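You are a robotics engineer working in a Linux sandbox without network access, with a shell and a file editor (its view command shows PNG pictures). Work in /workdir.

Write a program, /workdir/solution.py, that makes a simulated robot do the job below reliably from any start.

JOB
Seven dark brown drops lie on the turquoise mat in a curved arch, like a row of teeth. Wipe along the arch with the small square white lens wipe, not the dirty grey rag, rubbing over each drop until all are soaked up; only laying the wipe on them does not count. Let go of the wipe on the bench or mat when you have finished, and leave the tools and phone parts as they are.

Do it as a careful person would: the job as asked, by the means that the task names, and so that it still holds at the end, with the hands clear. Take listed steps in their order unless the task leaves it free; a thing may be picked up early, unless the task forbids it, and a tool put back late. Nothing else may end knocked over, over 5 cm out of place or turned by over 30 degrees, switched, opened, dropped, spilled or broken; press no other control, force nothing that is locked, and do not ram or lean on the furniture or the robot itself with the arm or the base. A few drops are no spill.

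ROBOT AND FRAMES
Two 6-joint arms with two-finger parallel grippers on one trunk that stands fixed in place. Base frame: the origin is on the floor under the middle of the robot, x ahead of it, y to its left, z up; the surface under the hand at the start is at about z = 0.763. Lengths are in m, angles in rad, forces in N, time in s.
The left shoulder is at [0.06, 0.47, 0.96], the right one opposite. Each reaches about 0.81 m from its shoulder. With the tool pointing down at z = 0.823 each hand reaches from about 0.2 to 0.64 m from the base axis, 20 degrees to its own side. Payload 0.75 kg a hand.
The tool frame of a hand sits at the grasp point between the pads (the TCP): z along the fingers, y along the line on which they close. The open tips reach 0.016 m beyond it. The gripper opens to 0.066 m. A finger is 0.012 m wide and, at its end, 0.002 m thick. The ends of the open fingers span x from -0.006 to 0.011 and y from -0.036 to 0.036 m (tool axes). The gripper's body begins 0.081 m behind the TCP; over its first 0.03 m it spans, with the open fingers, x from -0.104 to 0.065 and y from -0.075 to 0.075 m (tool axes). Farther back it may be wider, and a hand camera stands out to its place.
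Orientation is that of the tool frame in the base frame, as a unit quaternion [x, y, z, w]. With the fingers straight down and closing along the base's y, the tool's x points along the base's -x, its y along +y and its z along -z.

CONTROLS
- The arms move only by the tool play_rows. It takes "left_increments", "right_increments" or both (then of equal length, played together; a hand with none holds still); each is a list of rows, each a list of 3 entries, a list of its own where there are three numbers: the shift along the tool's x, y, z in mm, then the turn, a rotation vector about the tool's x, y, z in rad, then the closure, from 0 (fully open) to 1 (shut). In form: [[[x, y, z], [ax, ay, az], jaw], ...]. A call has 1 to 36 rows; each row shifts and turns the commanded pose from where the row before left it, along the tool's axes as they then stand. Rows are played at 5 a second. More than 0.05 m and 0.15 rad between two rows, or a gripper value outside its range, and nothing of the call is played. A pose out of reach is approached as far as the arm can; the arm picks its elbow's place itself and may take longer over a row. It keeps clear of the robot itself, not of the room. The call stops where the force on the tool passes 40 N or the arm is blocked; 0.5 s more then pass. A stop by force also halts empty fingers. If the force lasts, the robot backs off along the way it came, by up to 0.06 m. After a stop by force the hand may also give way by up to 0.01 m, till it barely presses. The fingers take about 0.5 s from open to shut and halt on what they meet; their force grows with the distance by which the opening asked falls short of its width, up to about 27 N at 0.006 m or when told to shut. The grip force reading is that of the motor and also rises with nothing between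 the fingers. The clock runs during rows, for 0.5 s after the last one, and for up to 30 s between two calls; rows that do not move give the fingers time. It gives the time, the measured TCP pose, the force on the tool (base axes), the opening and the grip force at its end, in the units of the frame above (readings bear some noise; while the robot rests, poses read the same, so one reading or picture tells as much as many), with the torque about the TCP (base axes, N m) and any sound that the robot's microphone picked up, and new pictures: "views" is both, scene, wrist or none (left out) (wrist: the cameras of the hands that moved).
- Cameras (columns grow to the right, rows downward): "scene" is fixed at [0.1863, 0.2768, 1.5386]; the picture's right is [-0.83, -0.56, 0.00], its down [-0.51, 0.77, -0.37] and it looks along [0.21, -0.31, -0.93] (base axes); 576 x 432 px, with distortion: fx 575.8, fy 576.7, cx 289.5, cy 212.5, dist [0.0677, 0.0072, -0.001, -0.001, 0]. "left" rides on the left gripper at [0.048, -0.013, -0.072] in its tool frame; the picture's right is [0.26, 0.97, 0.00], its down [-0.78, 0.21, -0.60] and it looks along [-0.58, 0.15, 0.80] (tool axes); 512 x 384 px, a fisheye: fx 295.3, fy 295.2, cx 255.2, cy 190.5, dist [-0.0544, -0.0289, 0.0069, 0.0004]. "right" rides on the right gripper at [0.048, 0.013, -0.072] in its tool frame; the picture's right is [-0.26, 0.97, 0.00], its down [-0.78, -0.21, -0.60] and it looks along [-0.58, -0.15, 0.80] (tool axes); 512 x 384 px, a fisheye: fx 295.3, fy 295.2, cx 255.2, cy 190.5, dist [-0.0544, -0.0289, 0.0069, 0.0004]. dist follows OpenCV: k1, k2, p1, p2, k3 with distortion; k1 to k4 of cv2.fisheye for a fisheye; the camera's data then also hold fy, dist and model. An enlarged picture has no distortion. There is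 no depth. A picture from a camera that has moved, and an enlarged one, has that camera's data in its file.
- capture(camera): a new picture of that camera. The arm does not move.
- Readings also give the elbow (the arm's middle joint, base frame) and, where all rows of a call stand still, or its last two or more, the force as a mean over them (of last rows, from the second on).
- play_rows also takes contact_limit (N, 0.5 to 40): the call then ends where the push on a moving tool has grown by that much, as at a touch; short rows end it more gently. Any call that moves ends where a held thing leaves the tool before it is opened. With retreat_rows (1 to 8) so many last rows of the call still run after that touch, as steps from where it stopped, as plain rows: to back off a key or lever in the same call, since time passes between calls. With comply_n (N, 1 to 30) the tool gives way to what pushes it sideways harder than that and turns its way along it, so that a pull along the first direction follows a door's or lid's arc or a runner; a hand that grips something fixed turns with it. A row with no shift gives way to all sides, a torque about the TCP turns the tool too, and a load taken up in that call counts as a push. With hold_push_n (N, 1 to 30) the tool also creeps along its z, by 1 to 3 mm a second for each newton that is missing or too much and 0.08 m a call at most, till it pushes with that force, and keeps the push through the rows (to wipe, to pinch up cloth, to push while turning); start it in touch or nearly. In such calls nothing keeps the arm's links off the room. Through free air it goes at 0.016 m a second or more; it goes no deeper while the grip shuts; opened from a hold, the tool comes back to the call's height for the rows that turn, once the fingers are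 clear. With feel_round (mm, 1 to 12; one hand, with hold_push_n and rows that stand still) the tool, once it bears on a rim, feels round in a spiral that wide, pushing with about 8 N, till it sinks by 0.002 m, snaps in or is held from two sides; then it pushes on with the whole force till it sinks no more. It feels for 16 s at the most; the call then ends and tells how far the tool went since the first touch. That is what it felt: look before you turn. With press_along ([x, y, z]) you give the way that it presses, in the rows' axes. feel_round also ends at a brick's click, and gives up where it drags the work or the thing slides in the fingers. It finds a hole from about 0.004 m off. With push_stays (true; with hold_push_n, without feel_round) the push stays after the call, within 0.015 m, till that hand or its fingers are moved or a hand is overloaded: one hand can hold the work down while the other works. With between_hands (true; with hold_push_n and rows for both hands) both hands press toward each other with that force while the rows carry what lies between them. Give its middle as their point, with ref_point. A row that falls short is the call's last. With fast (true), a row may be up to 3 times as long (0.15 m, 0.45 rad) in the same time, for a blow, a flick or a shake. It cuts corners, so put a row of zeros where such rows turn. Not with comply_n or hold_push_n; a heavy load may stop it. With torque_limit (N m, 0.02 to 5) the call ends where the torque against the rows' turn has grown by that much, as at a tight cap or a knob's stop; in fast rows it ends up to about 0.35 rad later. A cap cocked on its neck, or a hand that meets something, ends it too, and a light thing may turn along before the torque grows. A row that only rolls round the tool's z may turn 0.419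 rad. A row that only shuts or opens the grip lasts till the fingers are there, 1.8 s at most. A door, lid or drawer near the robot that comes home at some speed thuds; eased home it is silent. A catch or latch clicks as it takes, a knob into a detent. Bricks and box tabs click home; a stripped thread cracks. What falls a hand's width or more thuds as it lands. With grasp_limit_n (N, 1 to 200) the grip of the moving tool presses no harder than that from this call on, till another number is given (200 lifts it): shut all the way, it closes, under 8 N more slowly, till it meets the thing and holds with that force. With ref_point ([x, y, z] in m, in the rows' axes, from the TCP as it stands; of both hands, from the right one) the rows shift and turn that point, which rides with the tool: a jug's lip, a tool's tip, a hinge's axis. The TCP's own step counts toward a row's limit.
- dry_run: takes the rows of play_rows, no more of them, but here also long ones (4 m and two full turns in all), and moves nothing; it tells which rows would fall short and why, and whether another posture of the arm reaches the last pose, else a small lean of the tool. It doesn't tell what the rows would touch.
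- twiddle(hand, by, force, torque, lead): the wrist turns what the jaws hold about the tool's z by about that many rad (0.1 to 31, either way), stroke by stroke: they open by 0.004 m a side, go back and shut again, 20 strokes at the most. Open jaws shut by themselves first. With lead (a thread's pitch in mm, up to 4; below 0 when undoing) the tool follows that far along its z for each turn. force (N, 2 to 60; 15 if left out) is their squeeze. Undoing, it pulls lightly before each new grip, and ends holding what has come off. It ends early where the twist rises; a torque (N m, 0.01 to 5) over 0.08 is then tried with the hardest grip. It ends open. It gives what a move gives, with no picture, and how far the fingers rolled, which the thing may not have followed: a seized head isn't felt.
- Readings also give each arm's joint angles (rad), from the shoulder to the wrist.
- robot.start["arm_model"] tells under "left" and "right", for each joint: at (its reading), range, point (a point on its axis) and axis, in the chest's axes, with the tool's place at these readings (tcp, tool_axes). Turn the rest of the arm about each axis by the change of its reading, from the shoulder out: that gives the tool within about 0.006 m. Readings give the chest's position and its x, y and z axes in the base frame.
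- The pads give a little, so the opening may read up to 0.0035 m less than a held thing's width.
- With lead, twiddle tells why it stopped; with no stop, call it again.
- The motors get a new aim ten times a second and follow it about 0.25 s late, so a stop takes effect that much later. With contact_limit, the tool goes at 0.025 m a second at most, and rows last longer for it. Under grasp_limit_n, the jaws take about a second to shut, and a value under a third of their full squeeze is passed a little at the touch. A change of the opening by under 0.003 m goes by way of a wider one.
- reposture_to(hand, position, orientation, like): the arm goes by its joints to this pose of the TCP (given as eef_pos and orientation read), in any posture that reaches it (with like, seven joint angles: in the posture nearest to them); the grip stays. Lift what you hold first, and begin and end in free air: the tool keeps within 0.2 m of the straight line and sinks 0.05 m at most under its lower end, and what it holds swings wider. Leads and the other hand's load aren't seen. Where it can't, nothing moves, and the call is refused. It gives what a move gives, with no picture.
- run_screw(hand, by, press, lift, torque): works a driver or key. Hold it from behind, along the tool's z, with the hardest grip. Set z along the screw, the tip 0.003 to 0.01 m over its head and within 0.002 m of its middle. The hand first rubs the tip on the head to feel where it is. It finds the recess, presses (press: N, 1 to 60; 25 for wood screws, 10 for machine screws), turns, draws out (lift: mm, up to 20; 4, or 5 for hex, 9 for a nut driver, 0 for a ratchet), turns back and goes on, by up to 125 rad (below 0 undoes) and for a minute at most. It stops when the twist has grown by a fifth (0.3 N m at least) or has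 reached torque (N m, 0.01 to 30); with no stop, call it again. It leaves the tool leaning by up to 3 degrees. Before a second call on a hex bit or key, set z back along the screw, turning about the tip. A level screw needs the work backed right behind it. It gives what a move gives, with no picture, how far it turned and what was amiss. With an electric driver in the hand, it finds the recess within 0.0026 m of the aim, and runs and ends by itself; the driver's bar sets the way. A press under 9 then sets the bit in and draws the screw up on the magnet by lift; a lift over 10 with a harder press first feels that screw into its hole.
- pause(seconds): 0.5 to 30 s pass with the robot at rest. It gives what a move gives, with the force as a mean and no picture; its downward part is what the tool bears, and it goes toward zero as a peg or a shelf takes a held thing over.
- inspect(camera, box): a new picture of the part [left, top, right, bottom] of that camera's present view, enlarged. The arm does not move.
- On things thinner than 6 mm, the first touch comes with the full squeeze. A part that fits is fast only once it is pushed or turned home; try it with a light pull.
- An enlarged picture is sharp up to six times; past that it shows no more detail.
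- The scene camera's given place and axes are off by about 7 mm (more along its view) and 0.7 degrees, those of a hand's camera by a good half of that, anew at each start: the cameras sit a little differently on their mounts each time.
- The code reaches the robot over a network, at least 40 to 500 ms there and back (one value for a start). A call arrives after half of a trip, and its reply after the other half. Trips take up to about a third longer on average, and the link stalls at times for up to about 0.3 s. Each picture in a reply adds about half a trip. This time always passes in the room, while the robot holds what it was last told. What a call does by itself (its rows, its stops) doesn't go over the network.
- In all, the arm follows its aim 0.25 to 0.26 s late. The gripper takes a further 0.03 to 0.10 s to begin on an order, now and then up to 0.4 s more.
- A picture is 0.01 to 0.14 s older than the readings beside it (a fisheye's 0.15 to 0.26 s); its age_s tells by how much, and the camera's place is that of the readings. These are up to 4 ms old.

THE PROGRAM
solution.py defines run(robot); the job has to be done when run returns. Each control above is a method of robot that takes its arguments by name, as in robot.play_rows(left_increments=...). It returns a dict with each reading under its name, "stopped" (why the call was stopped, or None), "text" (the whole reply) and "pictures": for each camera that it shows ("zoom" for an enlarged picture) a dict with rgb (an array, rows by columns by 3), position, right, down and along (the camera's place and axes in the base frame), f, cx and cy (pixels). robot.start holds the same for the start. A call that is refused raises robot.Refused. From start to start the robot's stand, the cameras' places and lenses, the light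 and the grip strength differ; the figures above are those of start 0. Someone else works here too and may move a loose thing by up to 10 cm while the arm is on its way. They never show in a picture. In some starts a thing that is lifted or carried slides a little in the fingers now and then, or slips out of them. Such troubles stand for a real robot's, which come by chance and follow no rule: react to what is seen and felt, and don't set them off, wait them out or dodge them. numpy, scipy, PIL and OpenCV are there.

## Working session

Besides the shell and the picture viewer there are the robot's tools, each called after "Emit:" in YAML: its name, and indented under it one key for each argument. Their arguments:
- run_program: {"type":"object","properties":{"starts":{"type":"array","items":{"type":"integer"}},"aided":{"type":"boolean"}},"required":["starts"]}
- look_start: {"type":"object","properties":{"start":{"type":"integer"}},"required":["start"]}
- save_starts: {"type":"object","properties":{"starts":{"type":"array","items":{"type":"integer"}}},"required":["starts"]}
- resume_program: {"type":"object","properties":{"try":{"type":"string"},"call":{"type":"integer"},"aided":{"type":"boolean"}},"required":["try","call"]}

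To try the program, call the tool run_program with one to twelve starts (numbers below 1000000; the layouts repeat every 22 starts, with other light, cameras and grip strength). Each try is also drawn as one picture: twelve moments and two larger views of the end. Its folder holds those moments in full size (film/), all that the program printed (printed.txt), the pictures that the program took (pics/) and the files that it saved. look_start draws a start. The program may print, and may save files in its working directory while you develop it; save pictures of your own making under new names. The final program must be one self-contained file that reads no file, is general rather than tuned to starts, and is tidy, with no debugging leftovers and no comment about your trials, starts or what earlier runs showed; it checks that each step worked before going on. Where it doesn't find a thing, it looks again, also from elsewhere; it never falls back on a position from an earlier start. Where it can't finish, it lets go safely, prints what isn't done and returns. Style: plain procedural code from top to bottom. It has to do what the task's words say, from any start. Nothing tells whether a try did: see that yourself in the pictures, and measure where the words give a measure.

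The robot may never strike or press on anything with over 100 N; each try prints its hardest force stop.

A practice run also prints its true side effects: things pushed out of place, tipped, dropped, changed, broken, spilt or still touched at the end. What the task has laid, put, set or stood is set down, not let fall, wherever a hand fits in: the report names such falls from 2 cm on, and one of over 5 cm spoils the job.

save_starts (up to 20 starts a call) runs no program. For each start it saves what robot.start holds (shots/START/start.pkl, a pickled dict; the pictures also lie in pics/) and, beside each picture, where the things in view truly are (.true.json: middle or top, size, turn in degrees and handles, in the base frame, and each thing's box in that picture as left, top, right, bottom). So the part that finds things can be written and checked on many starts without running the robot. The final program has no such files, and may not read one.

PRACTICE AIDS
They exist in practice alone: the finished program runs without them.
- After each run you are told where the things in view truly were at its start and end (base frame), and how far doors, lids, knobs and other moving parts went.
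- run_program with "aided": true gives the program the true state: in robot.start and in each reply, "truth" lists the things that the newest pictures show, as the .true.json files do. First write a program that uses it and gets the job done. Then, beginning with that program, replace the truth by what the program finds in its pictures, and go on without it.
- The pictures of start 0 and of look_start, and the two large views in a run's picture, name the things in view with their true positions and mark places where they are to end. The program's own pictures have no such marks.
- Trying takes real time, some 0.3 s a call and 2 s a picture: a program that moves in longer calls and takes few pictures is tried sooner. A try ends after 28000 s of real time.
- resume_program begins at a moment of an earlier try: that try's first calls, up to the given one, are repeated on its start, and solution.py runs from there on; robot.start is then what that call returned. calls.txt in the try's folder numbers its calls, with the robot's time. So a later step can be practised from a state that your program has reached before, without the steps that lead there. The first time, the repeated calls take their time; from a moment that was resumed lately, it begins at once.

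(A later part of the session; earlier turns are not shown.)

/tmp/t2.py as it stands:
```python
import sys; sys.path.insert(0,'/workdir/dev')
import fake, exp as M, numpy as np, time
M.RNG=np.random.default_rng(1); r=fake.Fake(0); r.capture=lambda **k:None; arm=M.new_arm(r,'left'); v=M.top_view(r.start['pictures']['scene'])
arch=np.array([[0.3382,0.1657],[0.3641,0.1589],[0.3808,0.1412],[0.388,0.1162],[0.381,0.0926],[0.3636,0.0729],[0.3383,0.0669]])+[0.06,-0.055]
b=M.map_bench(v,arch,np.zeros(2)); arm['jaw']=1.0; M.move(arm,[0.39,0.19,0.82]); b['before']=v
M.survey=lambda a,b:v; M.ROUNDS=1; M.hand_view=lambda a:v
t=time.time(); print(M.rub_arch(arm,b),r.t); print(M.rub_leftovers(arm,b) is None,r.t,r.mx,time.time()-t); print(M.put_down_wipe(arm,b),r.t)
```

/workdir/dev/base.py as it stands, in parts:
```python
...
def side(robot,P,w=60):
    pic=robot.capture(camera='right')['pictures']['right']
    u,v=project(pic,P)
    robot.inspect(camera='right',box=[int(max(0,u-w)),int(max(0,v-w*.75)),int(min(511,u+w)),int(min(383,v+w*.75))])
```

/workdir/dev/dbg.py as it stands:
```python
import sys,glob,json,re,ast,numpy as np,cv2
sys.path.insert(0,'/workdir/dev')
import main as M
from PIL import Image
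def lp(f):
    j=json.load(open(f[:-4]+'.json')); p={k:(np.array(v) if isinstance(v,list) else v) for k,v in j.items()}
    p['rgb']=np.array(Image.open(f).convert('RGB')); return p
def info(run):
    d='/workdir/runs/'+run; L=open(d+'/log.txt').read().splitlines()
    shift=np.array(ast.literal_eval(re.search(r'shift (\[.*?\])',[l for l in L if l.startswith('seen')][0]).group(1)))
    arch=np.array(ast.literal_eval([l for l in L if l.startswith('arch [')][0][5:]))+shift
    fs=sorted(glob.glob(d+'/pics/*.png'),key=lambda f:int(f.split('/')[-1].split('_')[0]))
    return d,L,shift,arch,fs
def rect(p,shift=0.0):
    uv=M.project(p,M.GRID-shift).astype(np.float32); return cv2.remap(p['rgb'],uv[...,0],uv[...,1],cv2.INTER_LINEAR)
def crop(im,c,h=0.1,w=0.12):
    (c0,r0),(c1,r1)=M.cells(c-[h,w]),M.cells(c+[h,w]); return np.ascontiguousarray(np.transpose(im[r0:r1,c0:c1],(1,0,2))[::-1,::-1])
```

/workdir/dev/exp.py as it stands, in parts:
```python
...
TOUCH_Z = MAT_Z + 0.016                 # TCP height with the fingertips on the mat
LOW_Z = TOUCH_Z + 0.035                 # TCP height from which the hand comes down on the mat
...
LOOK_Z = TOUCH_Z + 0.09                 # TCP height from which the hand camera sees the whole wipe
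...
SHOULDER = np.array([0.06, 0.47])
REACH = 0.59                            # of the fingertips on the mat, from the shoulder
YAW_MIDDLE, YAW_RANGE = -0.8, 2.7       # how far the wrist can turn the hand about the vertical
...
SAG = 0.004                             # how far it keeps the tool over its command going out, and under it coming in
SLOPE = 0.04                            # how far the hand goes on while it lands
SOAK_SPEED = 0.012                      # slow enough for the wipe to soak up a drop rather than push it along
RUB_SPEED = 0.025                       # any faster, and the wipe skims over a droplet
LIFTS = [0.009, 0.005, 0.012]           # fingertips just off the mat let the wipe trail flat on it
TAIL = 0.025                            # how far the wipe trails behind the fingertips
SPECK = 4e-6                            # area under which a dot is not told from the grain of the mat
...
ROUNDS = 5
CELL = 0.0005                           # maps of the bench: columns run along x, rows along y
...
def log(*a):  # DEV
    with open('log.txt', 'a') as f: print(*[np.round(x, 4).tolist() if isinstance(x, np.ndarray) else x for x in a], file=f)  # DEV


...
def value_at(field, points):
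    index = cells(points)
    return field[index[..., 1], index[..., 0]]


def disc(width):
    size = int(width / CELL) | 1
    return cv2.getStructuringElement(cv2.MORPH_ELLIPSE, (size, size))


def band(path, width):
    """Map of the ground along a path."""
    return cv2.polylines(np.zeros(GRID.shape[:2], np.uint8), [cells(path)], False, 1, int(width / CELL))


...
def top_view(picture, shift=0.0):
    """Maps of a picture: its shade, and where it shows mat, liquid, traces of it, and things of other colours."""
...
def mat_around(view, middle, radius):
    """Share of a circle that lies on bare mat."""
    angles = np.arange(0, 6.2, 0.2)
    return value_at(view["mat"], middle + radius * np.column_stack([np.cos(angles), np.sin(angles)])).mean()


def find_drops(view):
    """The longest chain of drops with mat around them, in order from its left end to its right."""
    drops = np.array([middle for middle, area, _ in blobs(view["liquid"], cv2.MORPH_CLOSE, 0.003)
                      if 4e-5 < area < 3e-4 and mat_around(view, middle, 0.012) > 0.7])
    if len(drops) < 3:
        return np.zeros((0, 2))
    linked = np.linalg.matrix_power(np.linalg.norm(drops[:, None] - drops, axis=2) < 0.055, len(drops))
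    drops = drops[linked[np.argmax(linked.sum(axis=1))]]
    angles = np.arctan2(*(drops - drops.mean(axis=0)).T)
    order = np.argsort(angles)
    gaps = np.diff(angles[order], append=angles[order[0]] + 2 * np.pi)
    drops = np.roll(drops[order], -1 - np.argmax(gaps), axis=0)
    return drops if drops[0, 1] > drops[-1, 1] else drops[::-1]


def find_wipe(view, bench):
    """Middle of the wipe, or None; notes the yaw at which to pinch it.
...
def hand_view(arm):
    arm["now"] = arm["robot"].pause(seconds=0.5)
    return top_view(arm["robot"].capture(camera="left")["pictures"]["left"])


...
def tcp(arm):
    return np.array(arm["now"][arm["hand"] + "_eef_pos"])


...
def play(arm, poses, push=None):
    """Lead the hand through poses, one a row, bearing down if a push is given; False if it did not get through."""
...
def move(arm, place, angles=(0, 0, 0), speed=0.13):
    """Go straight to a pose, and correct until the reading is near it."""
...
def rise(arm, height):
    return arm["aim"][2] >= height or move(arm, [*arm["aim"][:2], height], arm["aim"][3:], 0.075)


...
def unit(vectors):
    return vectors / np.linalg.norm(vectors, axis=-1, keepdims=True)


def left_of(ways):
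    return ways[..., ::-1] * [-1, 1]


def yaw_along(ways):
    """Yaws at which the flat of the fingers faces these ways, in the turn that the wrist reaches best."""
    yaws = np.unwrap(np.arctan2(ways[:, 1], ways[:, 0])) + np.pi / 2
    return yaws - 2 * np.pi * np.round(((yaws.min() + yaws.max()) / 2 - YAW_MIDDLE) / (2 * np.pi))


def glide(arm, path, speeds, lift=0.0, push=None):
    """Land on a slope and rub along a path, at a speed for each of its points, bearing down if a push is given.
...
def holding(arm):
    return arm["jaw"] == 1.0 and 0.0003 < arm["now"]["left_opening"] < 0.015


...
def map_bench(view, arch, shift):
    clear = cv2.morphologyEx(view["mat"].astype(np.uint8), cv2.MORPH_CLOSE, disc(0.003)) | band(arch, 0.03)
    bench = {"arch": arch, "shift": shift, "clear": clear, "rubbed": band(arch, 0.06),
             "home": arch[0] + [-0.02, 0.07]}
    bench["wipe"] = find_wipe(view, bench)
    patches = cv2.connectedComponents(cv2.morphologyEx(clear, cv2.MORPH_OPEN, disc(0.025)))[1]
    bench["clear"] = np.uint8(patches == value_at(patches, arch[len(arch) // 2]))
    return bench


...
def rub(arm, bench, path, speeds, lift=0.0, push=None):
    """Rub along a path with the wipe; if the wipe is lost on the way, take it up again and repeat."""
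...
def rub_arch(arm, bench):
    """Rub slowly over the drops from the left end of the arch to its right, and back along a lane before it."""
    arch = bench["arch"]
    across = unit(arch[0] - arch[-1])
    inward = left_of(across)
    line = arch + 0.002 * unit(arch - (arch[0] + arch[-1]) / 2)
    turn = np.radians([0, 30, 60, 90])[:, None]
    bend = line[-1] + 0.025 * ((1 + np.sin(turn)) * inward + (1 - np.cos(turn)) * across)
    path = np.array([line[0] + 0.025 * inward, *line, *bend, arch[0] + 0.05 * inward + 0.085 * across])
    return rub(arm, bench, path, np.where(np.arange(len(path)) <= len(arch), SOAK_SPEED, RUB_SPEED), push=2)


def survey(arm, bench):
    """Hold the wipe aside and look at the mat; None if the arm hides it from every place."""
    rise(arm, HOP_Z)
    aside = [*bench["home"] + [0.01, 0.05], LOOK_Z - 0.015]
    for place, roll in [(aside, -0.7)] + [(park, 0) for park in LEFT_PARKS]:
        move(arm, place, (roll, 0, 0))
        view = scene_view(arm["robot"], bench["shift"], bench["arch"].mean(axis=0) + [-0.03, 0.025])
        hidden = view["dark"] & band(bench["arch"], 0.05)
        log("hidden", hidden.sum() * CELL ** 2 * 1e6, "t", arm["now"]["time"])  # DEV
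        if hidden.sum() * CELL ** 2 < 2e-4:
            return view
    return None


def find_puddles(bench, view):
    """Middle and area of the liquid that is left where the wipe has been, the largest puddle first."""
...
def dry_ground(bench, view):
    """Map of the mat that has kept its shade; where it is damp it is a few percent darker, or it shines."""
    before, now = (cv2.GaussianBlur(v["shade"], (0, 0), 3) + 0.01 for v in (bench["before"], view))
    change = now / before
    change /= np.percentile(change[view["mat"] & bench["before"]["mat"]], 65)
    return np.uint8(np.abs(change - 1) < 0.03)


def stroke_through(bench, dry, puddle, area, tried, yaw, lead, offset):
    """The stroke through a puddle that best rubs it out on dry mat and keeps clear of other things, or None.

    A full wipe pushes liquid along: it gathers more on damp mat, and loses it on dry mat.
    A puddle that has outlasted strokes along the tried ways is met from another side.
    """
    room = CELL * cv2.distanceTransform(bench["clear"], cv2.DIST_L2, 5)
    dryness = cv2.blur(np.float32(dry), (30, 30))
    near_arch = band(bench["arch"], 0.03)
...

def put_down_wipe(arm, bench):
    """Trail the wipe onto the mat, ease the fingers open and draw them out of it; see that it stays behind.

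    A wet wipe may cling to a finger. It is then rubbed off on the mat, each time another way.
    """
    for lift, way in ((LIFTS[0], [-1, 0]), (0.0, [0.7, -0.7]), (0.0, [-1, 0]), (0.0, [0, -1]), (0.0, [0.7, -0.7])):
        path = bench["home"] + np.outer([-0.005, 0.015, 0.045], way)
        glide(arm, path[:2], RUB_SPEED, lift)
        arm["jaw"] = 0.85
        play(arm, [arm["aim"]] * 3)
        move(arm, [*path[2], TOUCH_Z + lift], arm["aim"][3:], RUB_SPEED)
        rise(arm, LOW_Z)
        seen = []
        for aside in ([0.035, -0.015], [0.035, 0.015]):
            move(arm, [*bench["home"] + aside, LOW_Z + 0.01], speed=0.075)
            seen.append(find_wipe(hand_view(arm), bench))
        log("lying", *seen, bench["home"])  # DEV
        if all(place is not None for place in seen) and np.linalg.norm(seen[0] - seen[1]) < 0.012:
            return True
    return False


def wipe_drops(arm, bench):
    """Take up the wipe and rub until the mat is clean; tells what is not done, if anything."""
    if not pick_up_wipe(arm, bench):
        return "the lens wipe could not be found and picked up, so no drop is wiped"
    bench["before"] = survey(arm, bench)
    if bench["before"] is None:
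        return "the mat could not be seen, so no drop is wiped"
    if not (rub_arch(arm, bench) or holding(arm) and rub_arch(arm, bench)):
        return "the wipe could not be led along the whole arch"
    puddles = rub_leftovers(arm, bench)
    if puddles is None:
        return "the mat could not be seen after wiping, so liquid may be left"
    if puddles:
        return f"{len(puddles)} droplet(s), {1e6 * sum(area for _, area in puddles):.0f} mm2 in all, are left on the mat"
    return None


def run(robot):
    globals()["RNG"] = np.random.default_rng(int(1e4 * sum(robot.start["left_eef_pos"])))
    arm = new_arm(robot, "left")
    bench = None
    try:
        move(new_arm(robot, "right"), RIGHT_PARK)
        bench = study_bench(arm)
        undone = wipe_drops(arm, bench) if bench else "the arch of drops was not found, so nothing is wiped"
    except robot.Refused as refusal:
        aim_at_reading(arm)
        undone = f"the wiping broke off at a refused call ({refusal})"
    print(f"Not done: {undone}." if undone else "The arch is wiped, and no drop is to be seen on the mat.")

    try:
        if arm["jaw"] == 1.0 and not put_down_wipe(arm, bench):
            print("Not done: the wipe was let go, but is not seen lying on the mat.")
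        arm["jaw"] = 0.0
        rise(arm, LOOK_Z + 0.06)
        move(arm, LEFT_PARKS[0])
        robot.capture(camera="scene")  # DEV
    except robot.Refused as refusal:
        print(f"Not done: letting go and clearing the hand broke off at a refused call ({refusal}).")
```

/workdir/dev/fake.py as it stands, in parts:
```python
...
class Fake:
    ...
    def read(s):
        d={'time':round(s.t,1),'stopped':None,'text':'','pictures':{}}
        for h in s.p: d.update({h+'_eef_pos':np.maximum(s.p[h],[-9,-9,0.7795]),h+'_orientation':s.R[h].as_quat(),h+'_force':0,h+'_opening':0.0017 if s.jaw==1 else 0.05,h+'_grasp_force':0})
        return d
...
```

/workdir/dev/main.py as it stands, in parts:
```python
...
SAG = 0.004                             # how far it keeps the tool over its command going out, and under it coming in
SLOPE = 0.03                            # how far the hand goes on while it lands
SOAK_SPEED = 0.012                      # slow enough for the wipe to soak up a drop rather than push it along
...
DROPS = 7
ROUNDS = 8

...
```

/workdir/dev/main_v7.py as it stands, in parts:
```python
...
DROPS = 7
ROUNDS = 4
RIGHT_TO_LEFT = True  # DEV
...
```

View /tmp/o.png

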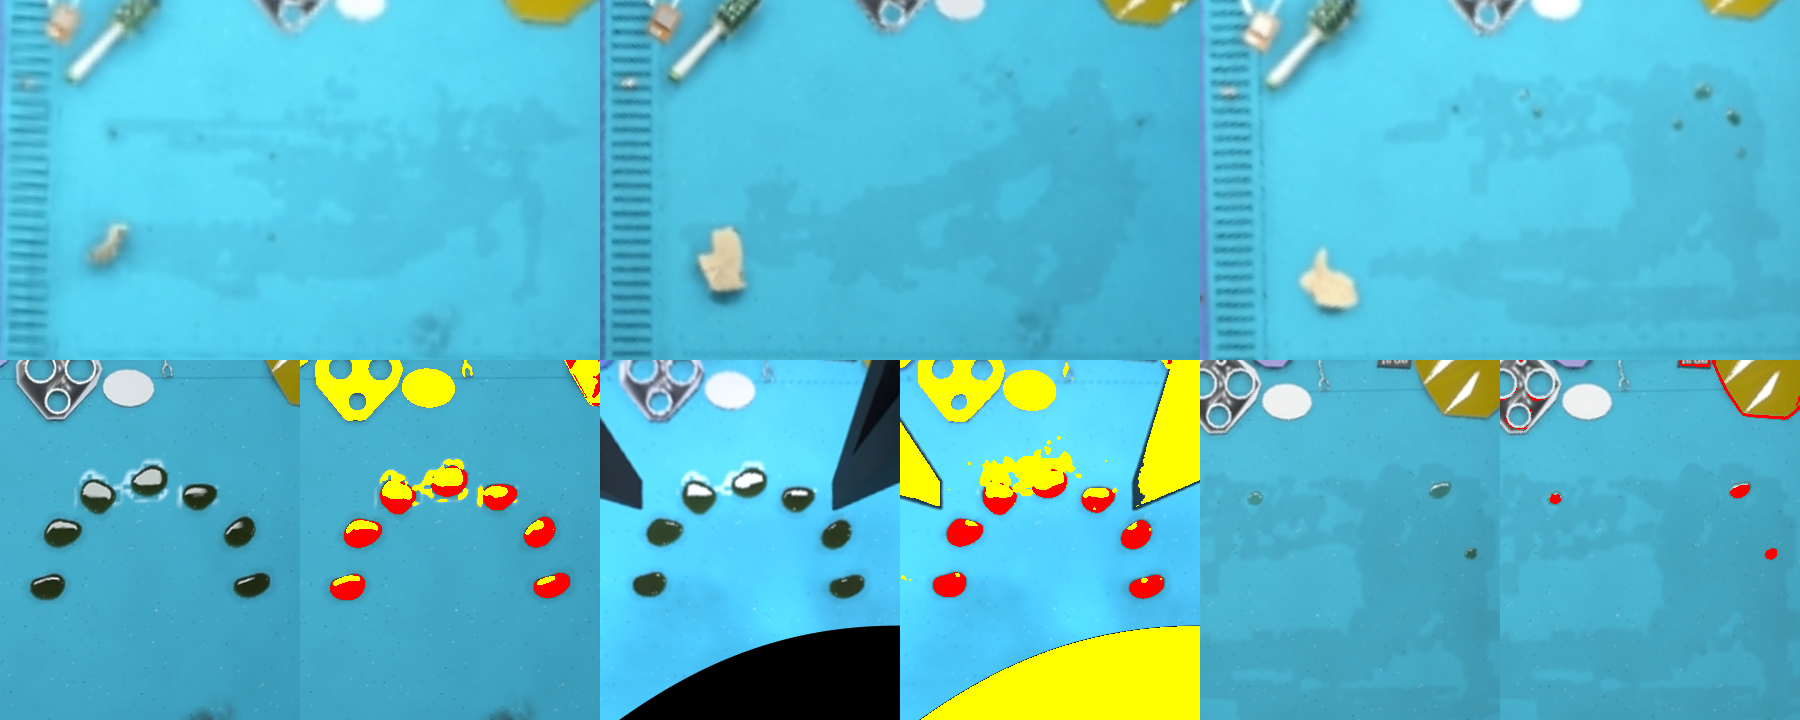

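```bash
cd /workdir/dev; python - <<'E'
s=open('main.py').read()
def rep(a,b):
    global s
    assert s.count(a)==1,(s.count(a),a); s=s.replace(a,b)
rep('SLOPE = 0.03  ','SLOPE = 0.04  ')
rep('mat_around(view, middle, 0.012) > 0.7','mat_around(view, middle, 0.012) > 0.5')
rep('''"home": arch[0] + [-0.02, 0.07]}''','''"home": arch[0] + [0, 0.065]}''')
rep('''aside = [*bench["home"] + [0.01, 0.05], LOOK_Z - 0.015]''','''aside = [*bench["home"] + [-0.01, 0.055], LOOK_Z - 0.015]''')
rep('''hidden = view["dark"] & band(bench["arch"], 0.05)''','''hidden = cv2.morphologyEx(np.uint8(view["dark"]), cv2.MORPH_OPEN, disc(0.008)) & band(bench["arch"], 0.05)''')
a=s.index('def put_down_wipe'); b=s.index('def wipe_drops')
s=s[:a]+'''def wipe_lies_apart(arm, bench):
    """Look from just over the mat whether the wipe lies there, and not at the fingertips."""
    for aside, height in (([0.03, 0.01], LOW_Z + 0.01), ([0.015, -0.015], LOW_Z + 0.025)):
        move(arm, [*bench["home"] + aside, height], speed=0.075)
        seen = find_wipe(hand_view(arm), bench)
        log("lying", seen, tcp(arm))  # DEV
        if seen is not None:
            return seen[0] < tcp(arm)[0] - 0.012
    return False


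def put_down_wipe(arm, bench):
    """Trail the wipe onto the mat, ease the fingers open and draw them out of it; see that it stays behind.

    A wet wipe may cling to a finger. It is then rubbed off on the mat, never toward the edge of the bench.
    """
    for lift, way in ((LIFT, [0, -1]), (0.0, [0.7, -0.7]), (0.0, [0, -1]), (0.0, [0.7, -0.7]), (0.0, [0, -1])):
        path = bench["home"] + np.outer([-0.005, 0.015, 0.045], way)
        glide(arm, path[:2], RUB_SPEED, lift)
        arm["jaw"] = 0.85
        play(arm, [arm["aim"]] * 3)
        move(arm, [*path[2], TOUCH_Z + lift], arm["aim"][3:], RUB_SPEED)
        rise(arm, LOW_Z)
        if wipe_lies_apart(arm, bench):
            return True
    return False


'''+s[b:]
rep('''LIFTS = [0.009, 0.005, 0.012]           #''','''LIFT = 0.01                             #''')
a=s.index('def stroke_through'); b=s.index('def wipe_lies_apart')
s=s[:a]+'''def stroke_through(bench, dry, puddle, area, tried, yaw, lead):
    """The stroke through a puddle that best rubs it out on dry mat and keeps clear of other things, or None.

    A full wipe draws liquid along behind it, and loses it only on dry mat.
    A puddle that has outlasted strokes along the tried ways is met from another side.
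    """
    room = CELL * cv2.distanceTransform(bench["clear"], cv2.DIST_L2, 5)
    dryness = cv2.blur(np.float32(dry), (30, 30))
    near_arch = band(bench["arch"], 0.03)
    along = np.arange(-0.03 - lead, 0.22, 0.005)
    start, middle, tail = np.searchsorted(along, np.array([-lead, 0, TAIL]) - 0.001)
    margin = np.interp(along, [along[0], 0, 0.03], [0.012, min(0.026, value_at(room, puddle) - 0.003), 0.03])
    best_cost, best = np.inf, None
    for heading in np.radians(np.arange(0, 360, 10)):
        for curve in (0, 4, -4, 8, -8, 12, -12):
            angles = heading + curve * np.clip(along, 0, 0.13)
            ways = np.column_stack([np.cos(angles), np.sin(angles)])
            path = 0.005 * np.cumsum(ways, axis=0)
            path += puddle - path[middle]
            yaws = angles - heading + yaw_along(ways[:1])
            free = ((value_at(room, path) > margin) & (np.linalg.norm(path - SHOULDER, axis=1) < REACH)
                    & (np.abs(yaws - YAW_MIDDLE) < YAW_RANGE + 0.3))
            end = np.argmin(np.append(free, False))
            if end <= tail:
                continue
            swath = path[middle:end - (tail - middle)]
            load = np.maximum(1e6 * area + 30 - 3 * np.cumsum(value_at(dryness, swath)), 0)
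            rest = load * (0.5 + 8 * np.linalg.norm(swath - bench["home"], axis=1))
            used = np.argmin(rest)
            cost = (rest[used] + 0.1 * used + 0.3 * value_at(near_arch, swath[:used]).sum() + 0.5 * abs(curve)
                    + abs(yaws[0] - yaw) + 8 * sum(max(way @ ways[0], 0) for way in tried))
            if cost < best_cost:
                best_cost, best = cost, (path + OFFSETS[len(tried) % 3] * left_of(ways))[start:tail + used + 1]
    if best is not None: log("STROKE", puddle, round(area * 1e6), "heading", round(np.degrees(np.arctan2(*(best[1] - best[0])[::-1]))) % 360, "to", best[-1], "cost", round(best_cost, 1))  # DEV
    return best


def rub_leftovers(arm, bench):
    """Rub over whatever liquid is still to be seen; gives the puddles left at the end, or None if unseen."""
    strokes = []
    for rounds_left in range(ROUNDS, -1, -1):
        view = survey(arm, bench)
        puddles = view and find_puddles(bench, view)
        if not puddles or not rounds_left:
            return puddles
        dry = dry_ground(bench, view)
        passed = np.zeros_like(dry)
        for middle, area in puddles[:4]:
            tried = [way for place, way in strokes if np.linalg.norm(place - middle) < 0.008]
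            slow, carry, lead = (float(RNG.choice(o)) for o in ([0.004, 0.008], [0.008, 0.02], [0.01, -0.005]))
            path = stroke_through(bench, dry & ~passed, middle, area, tried, arm["aim"][5], lead)
            if path is None or value_at(passed, middle):
                log("SKIP")  # DEV
                continue
            log("STYLE", slow, carry, lead)  # DEV
            past = 0.005 * np.arange(len(path)) - lead
            if not rub(arm, bench, path, np.where(past < 0.06, slow, carry), LIFT) and not holding(arm):
                return puddles
            strokes.append((middle, unit(path[1] - path[0])))
            passed |= band(path, 0.016)
        if not passed.any():
            return puddles


'''+s[b:]
rep('TAIL = 0.025  ','TAIL = 0.04   ')
rep('SPECK =','OFFSETS = [0.007, 0.001, 0.012]\nSPECK =')
rep('ROUNDS = 8','ROUNDS = 4')
rep('''np.where(np.arange(len(path)) <= len(arch), SOAK_SPEED, RUB_SPEED), push=2)''','''np.where(np.arange(len(path)) <= len(arch), *FIRST), push=2)''')
rep('''def run(robot):
''','''def run(robot):
    globals()["RNG"] = np.random.default_rng(int(1e4 * sum(robot.start["left_eef_pos"])))
    globals()["FIRST"] = [(0.006, 0.008), (0.012, 0.008)][RNG.integers(2)]; log("variant", FIRST)
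''')
open('exp.py','w').write(s)
E
cp exp.py ../solution.py; sed -i 's/M.RNG=np/M.FIRST=(0.006,0.008); M.RNG=np/' /tmp/t2.py; (cd /tmp; python /tmp/t2.py)
python - <<'E'
import pickle,glob,numpy as np,sys
sys.path.insert(0,'/workdir/dev')
import exp as M
from dbg import lp
import collections
c=collections.Counter()
for d in sorted(glob.glob('/workdir/runs/04[0-6]*')):
    fs=sorted(glob.glob(d+'/pics/*.png'),key=lambda f:int(f.split('/')[-1].split('_')[0]))[3:]
    n=[]
    for k in ('scene','zoom','left'):
        f=[f for f in fs if k in f.split('/')[-1]]
        if f: n.append(len(M.find_drops(M.top_view(lp(f[0])))))
    c[tuple(n)]+=1
print(c)
E
```

```text
True 77.6
False 155.60000000000002 0.13084470748374827 0.26344799995422363
True 169.20000000000005
Counter({(7, 7, 7): 28, (): 1})
```

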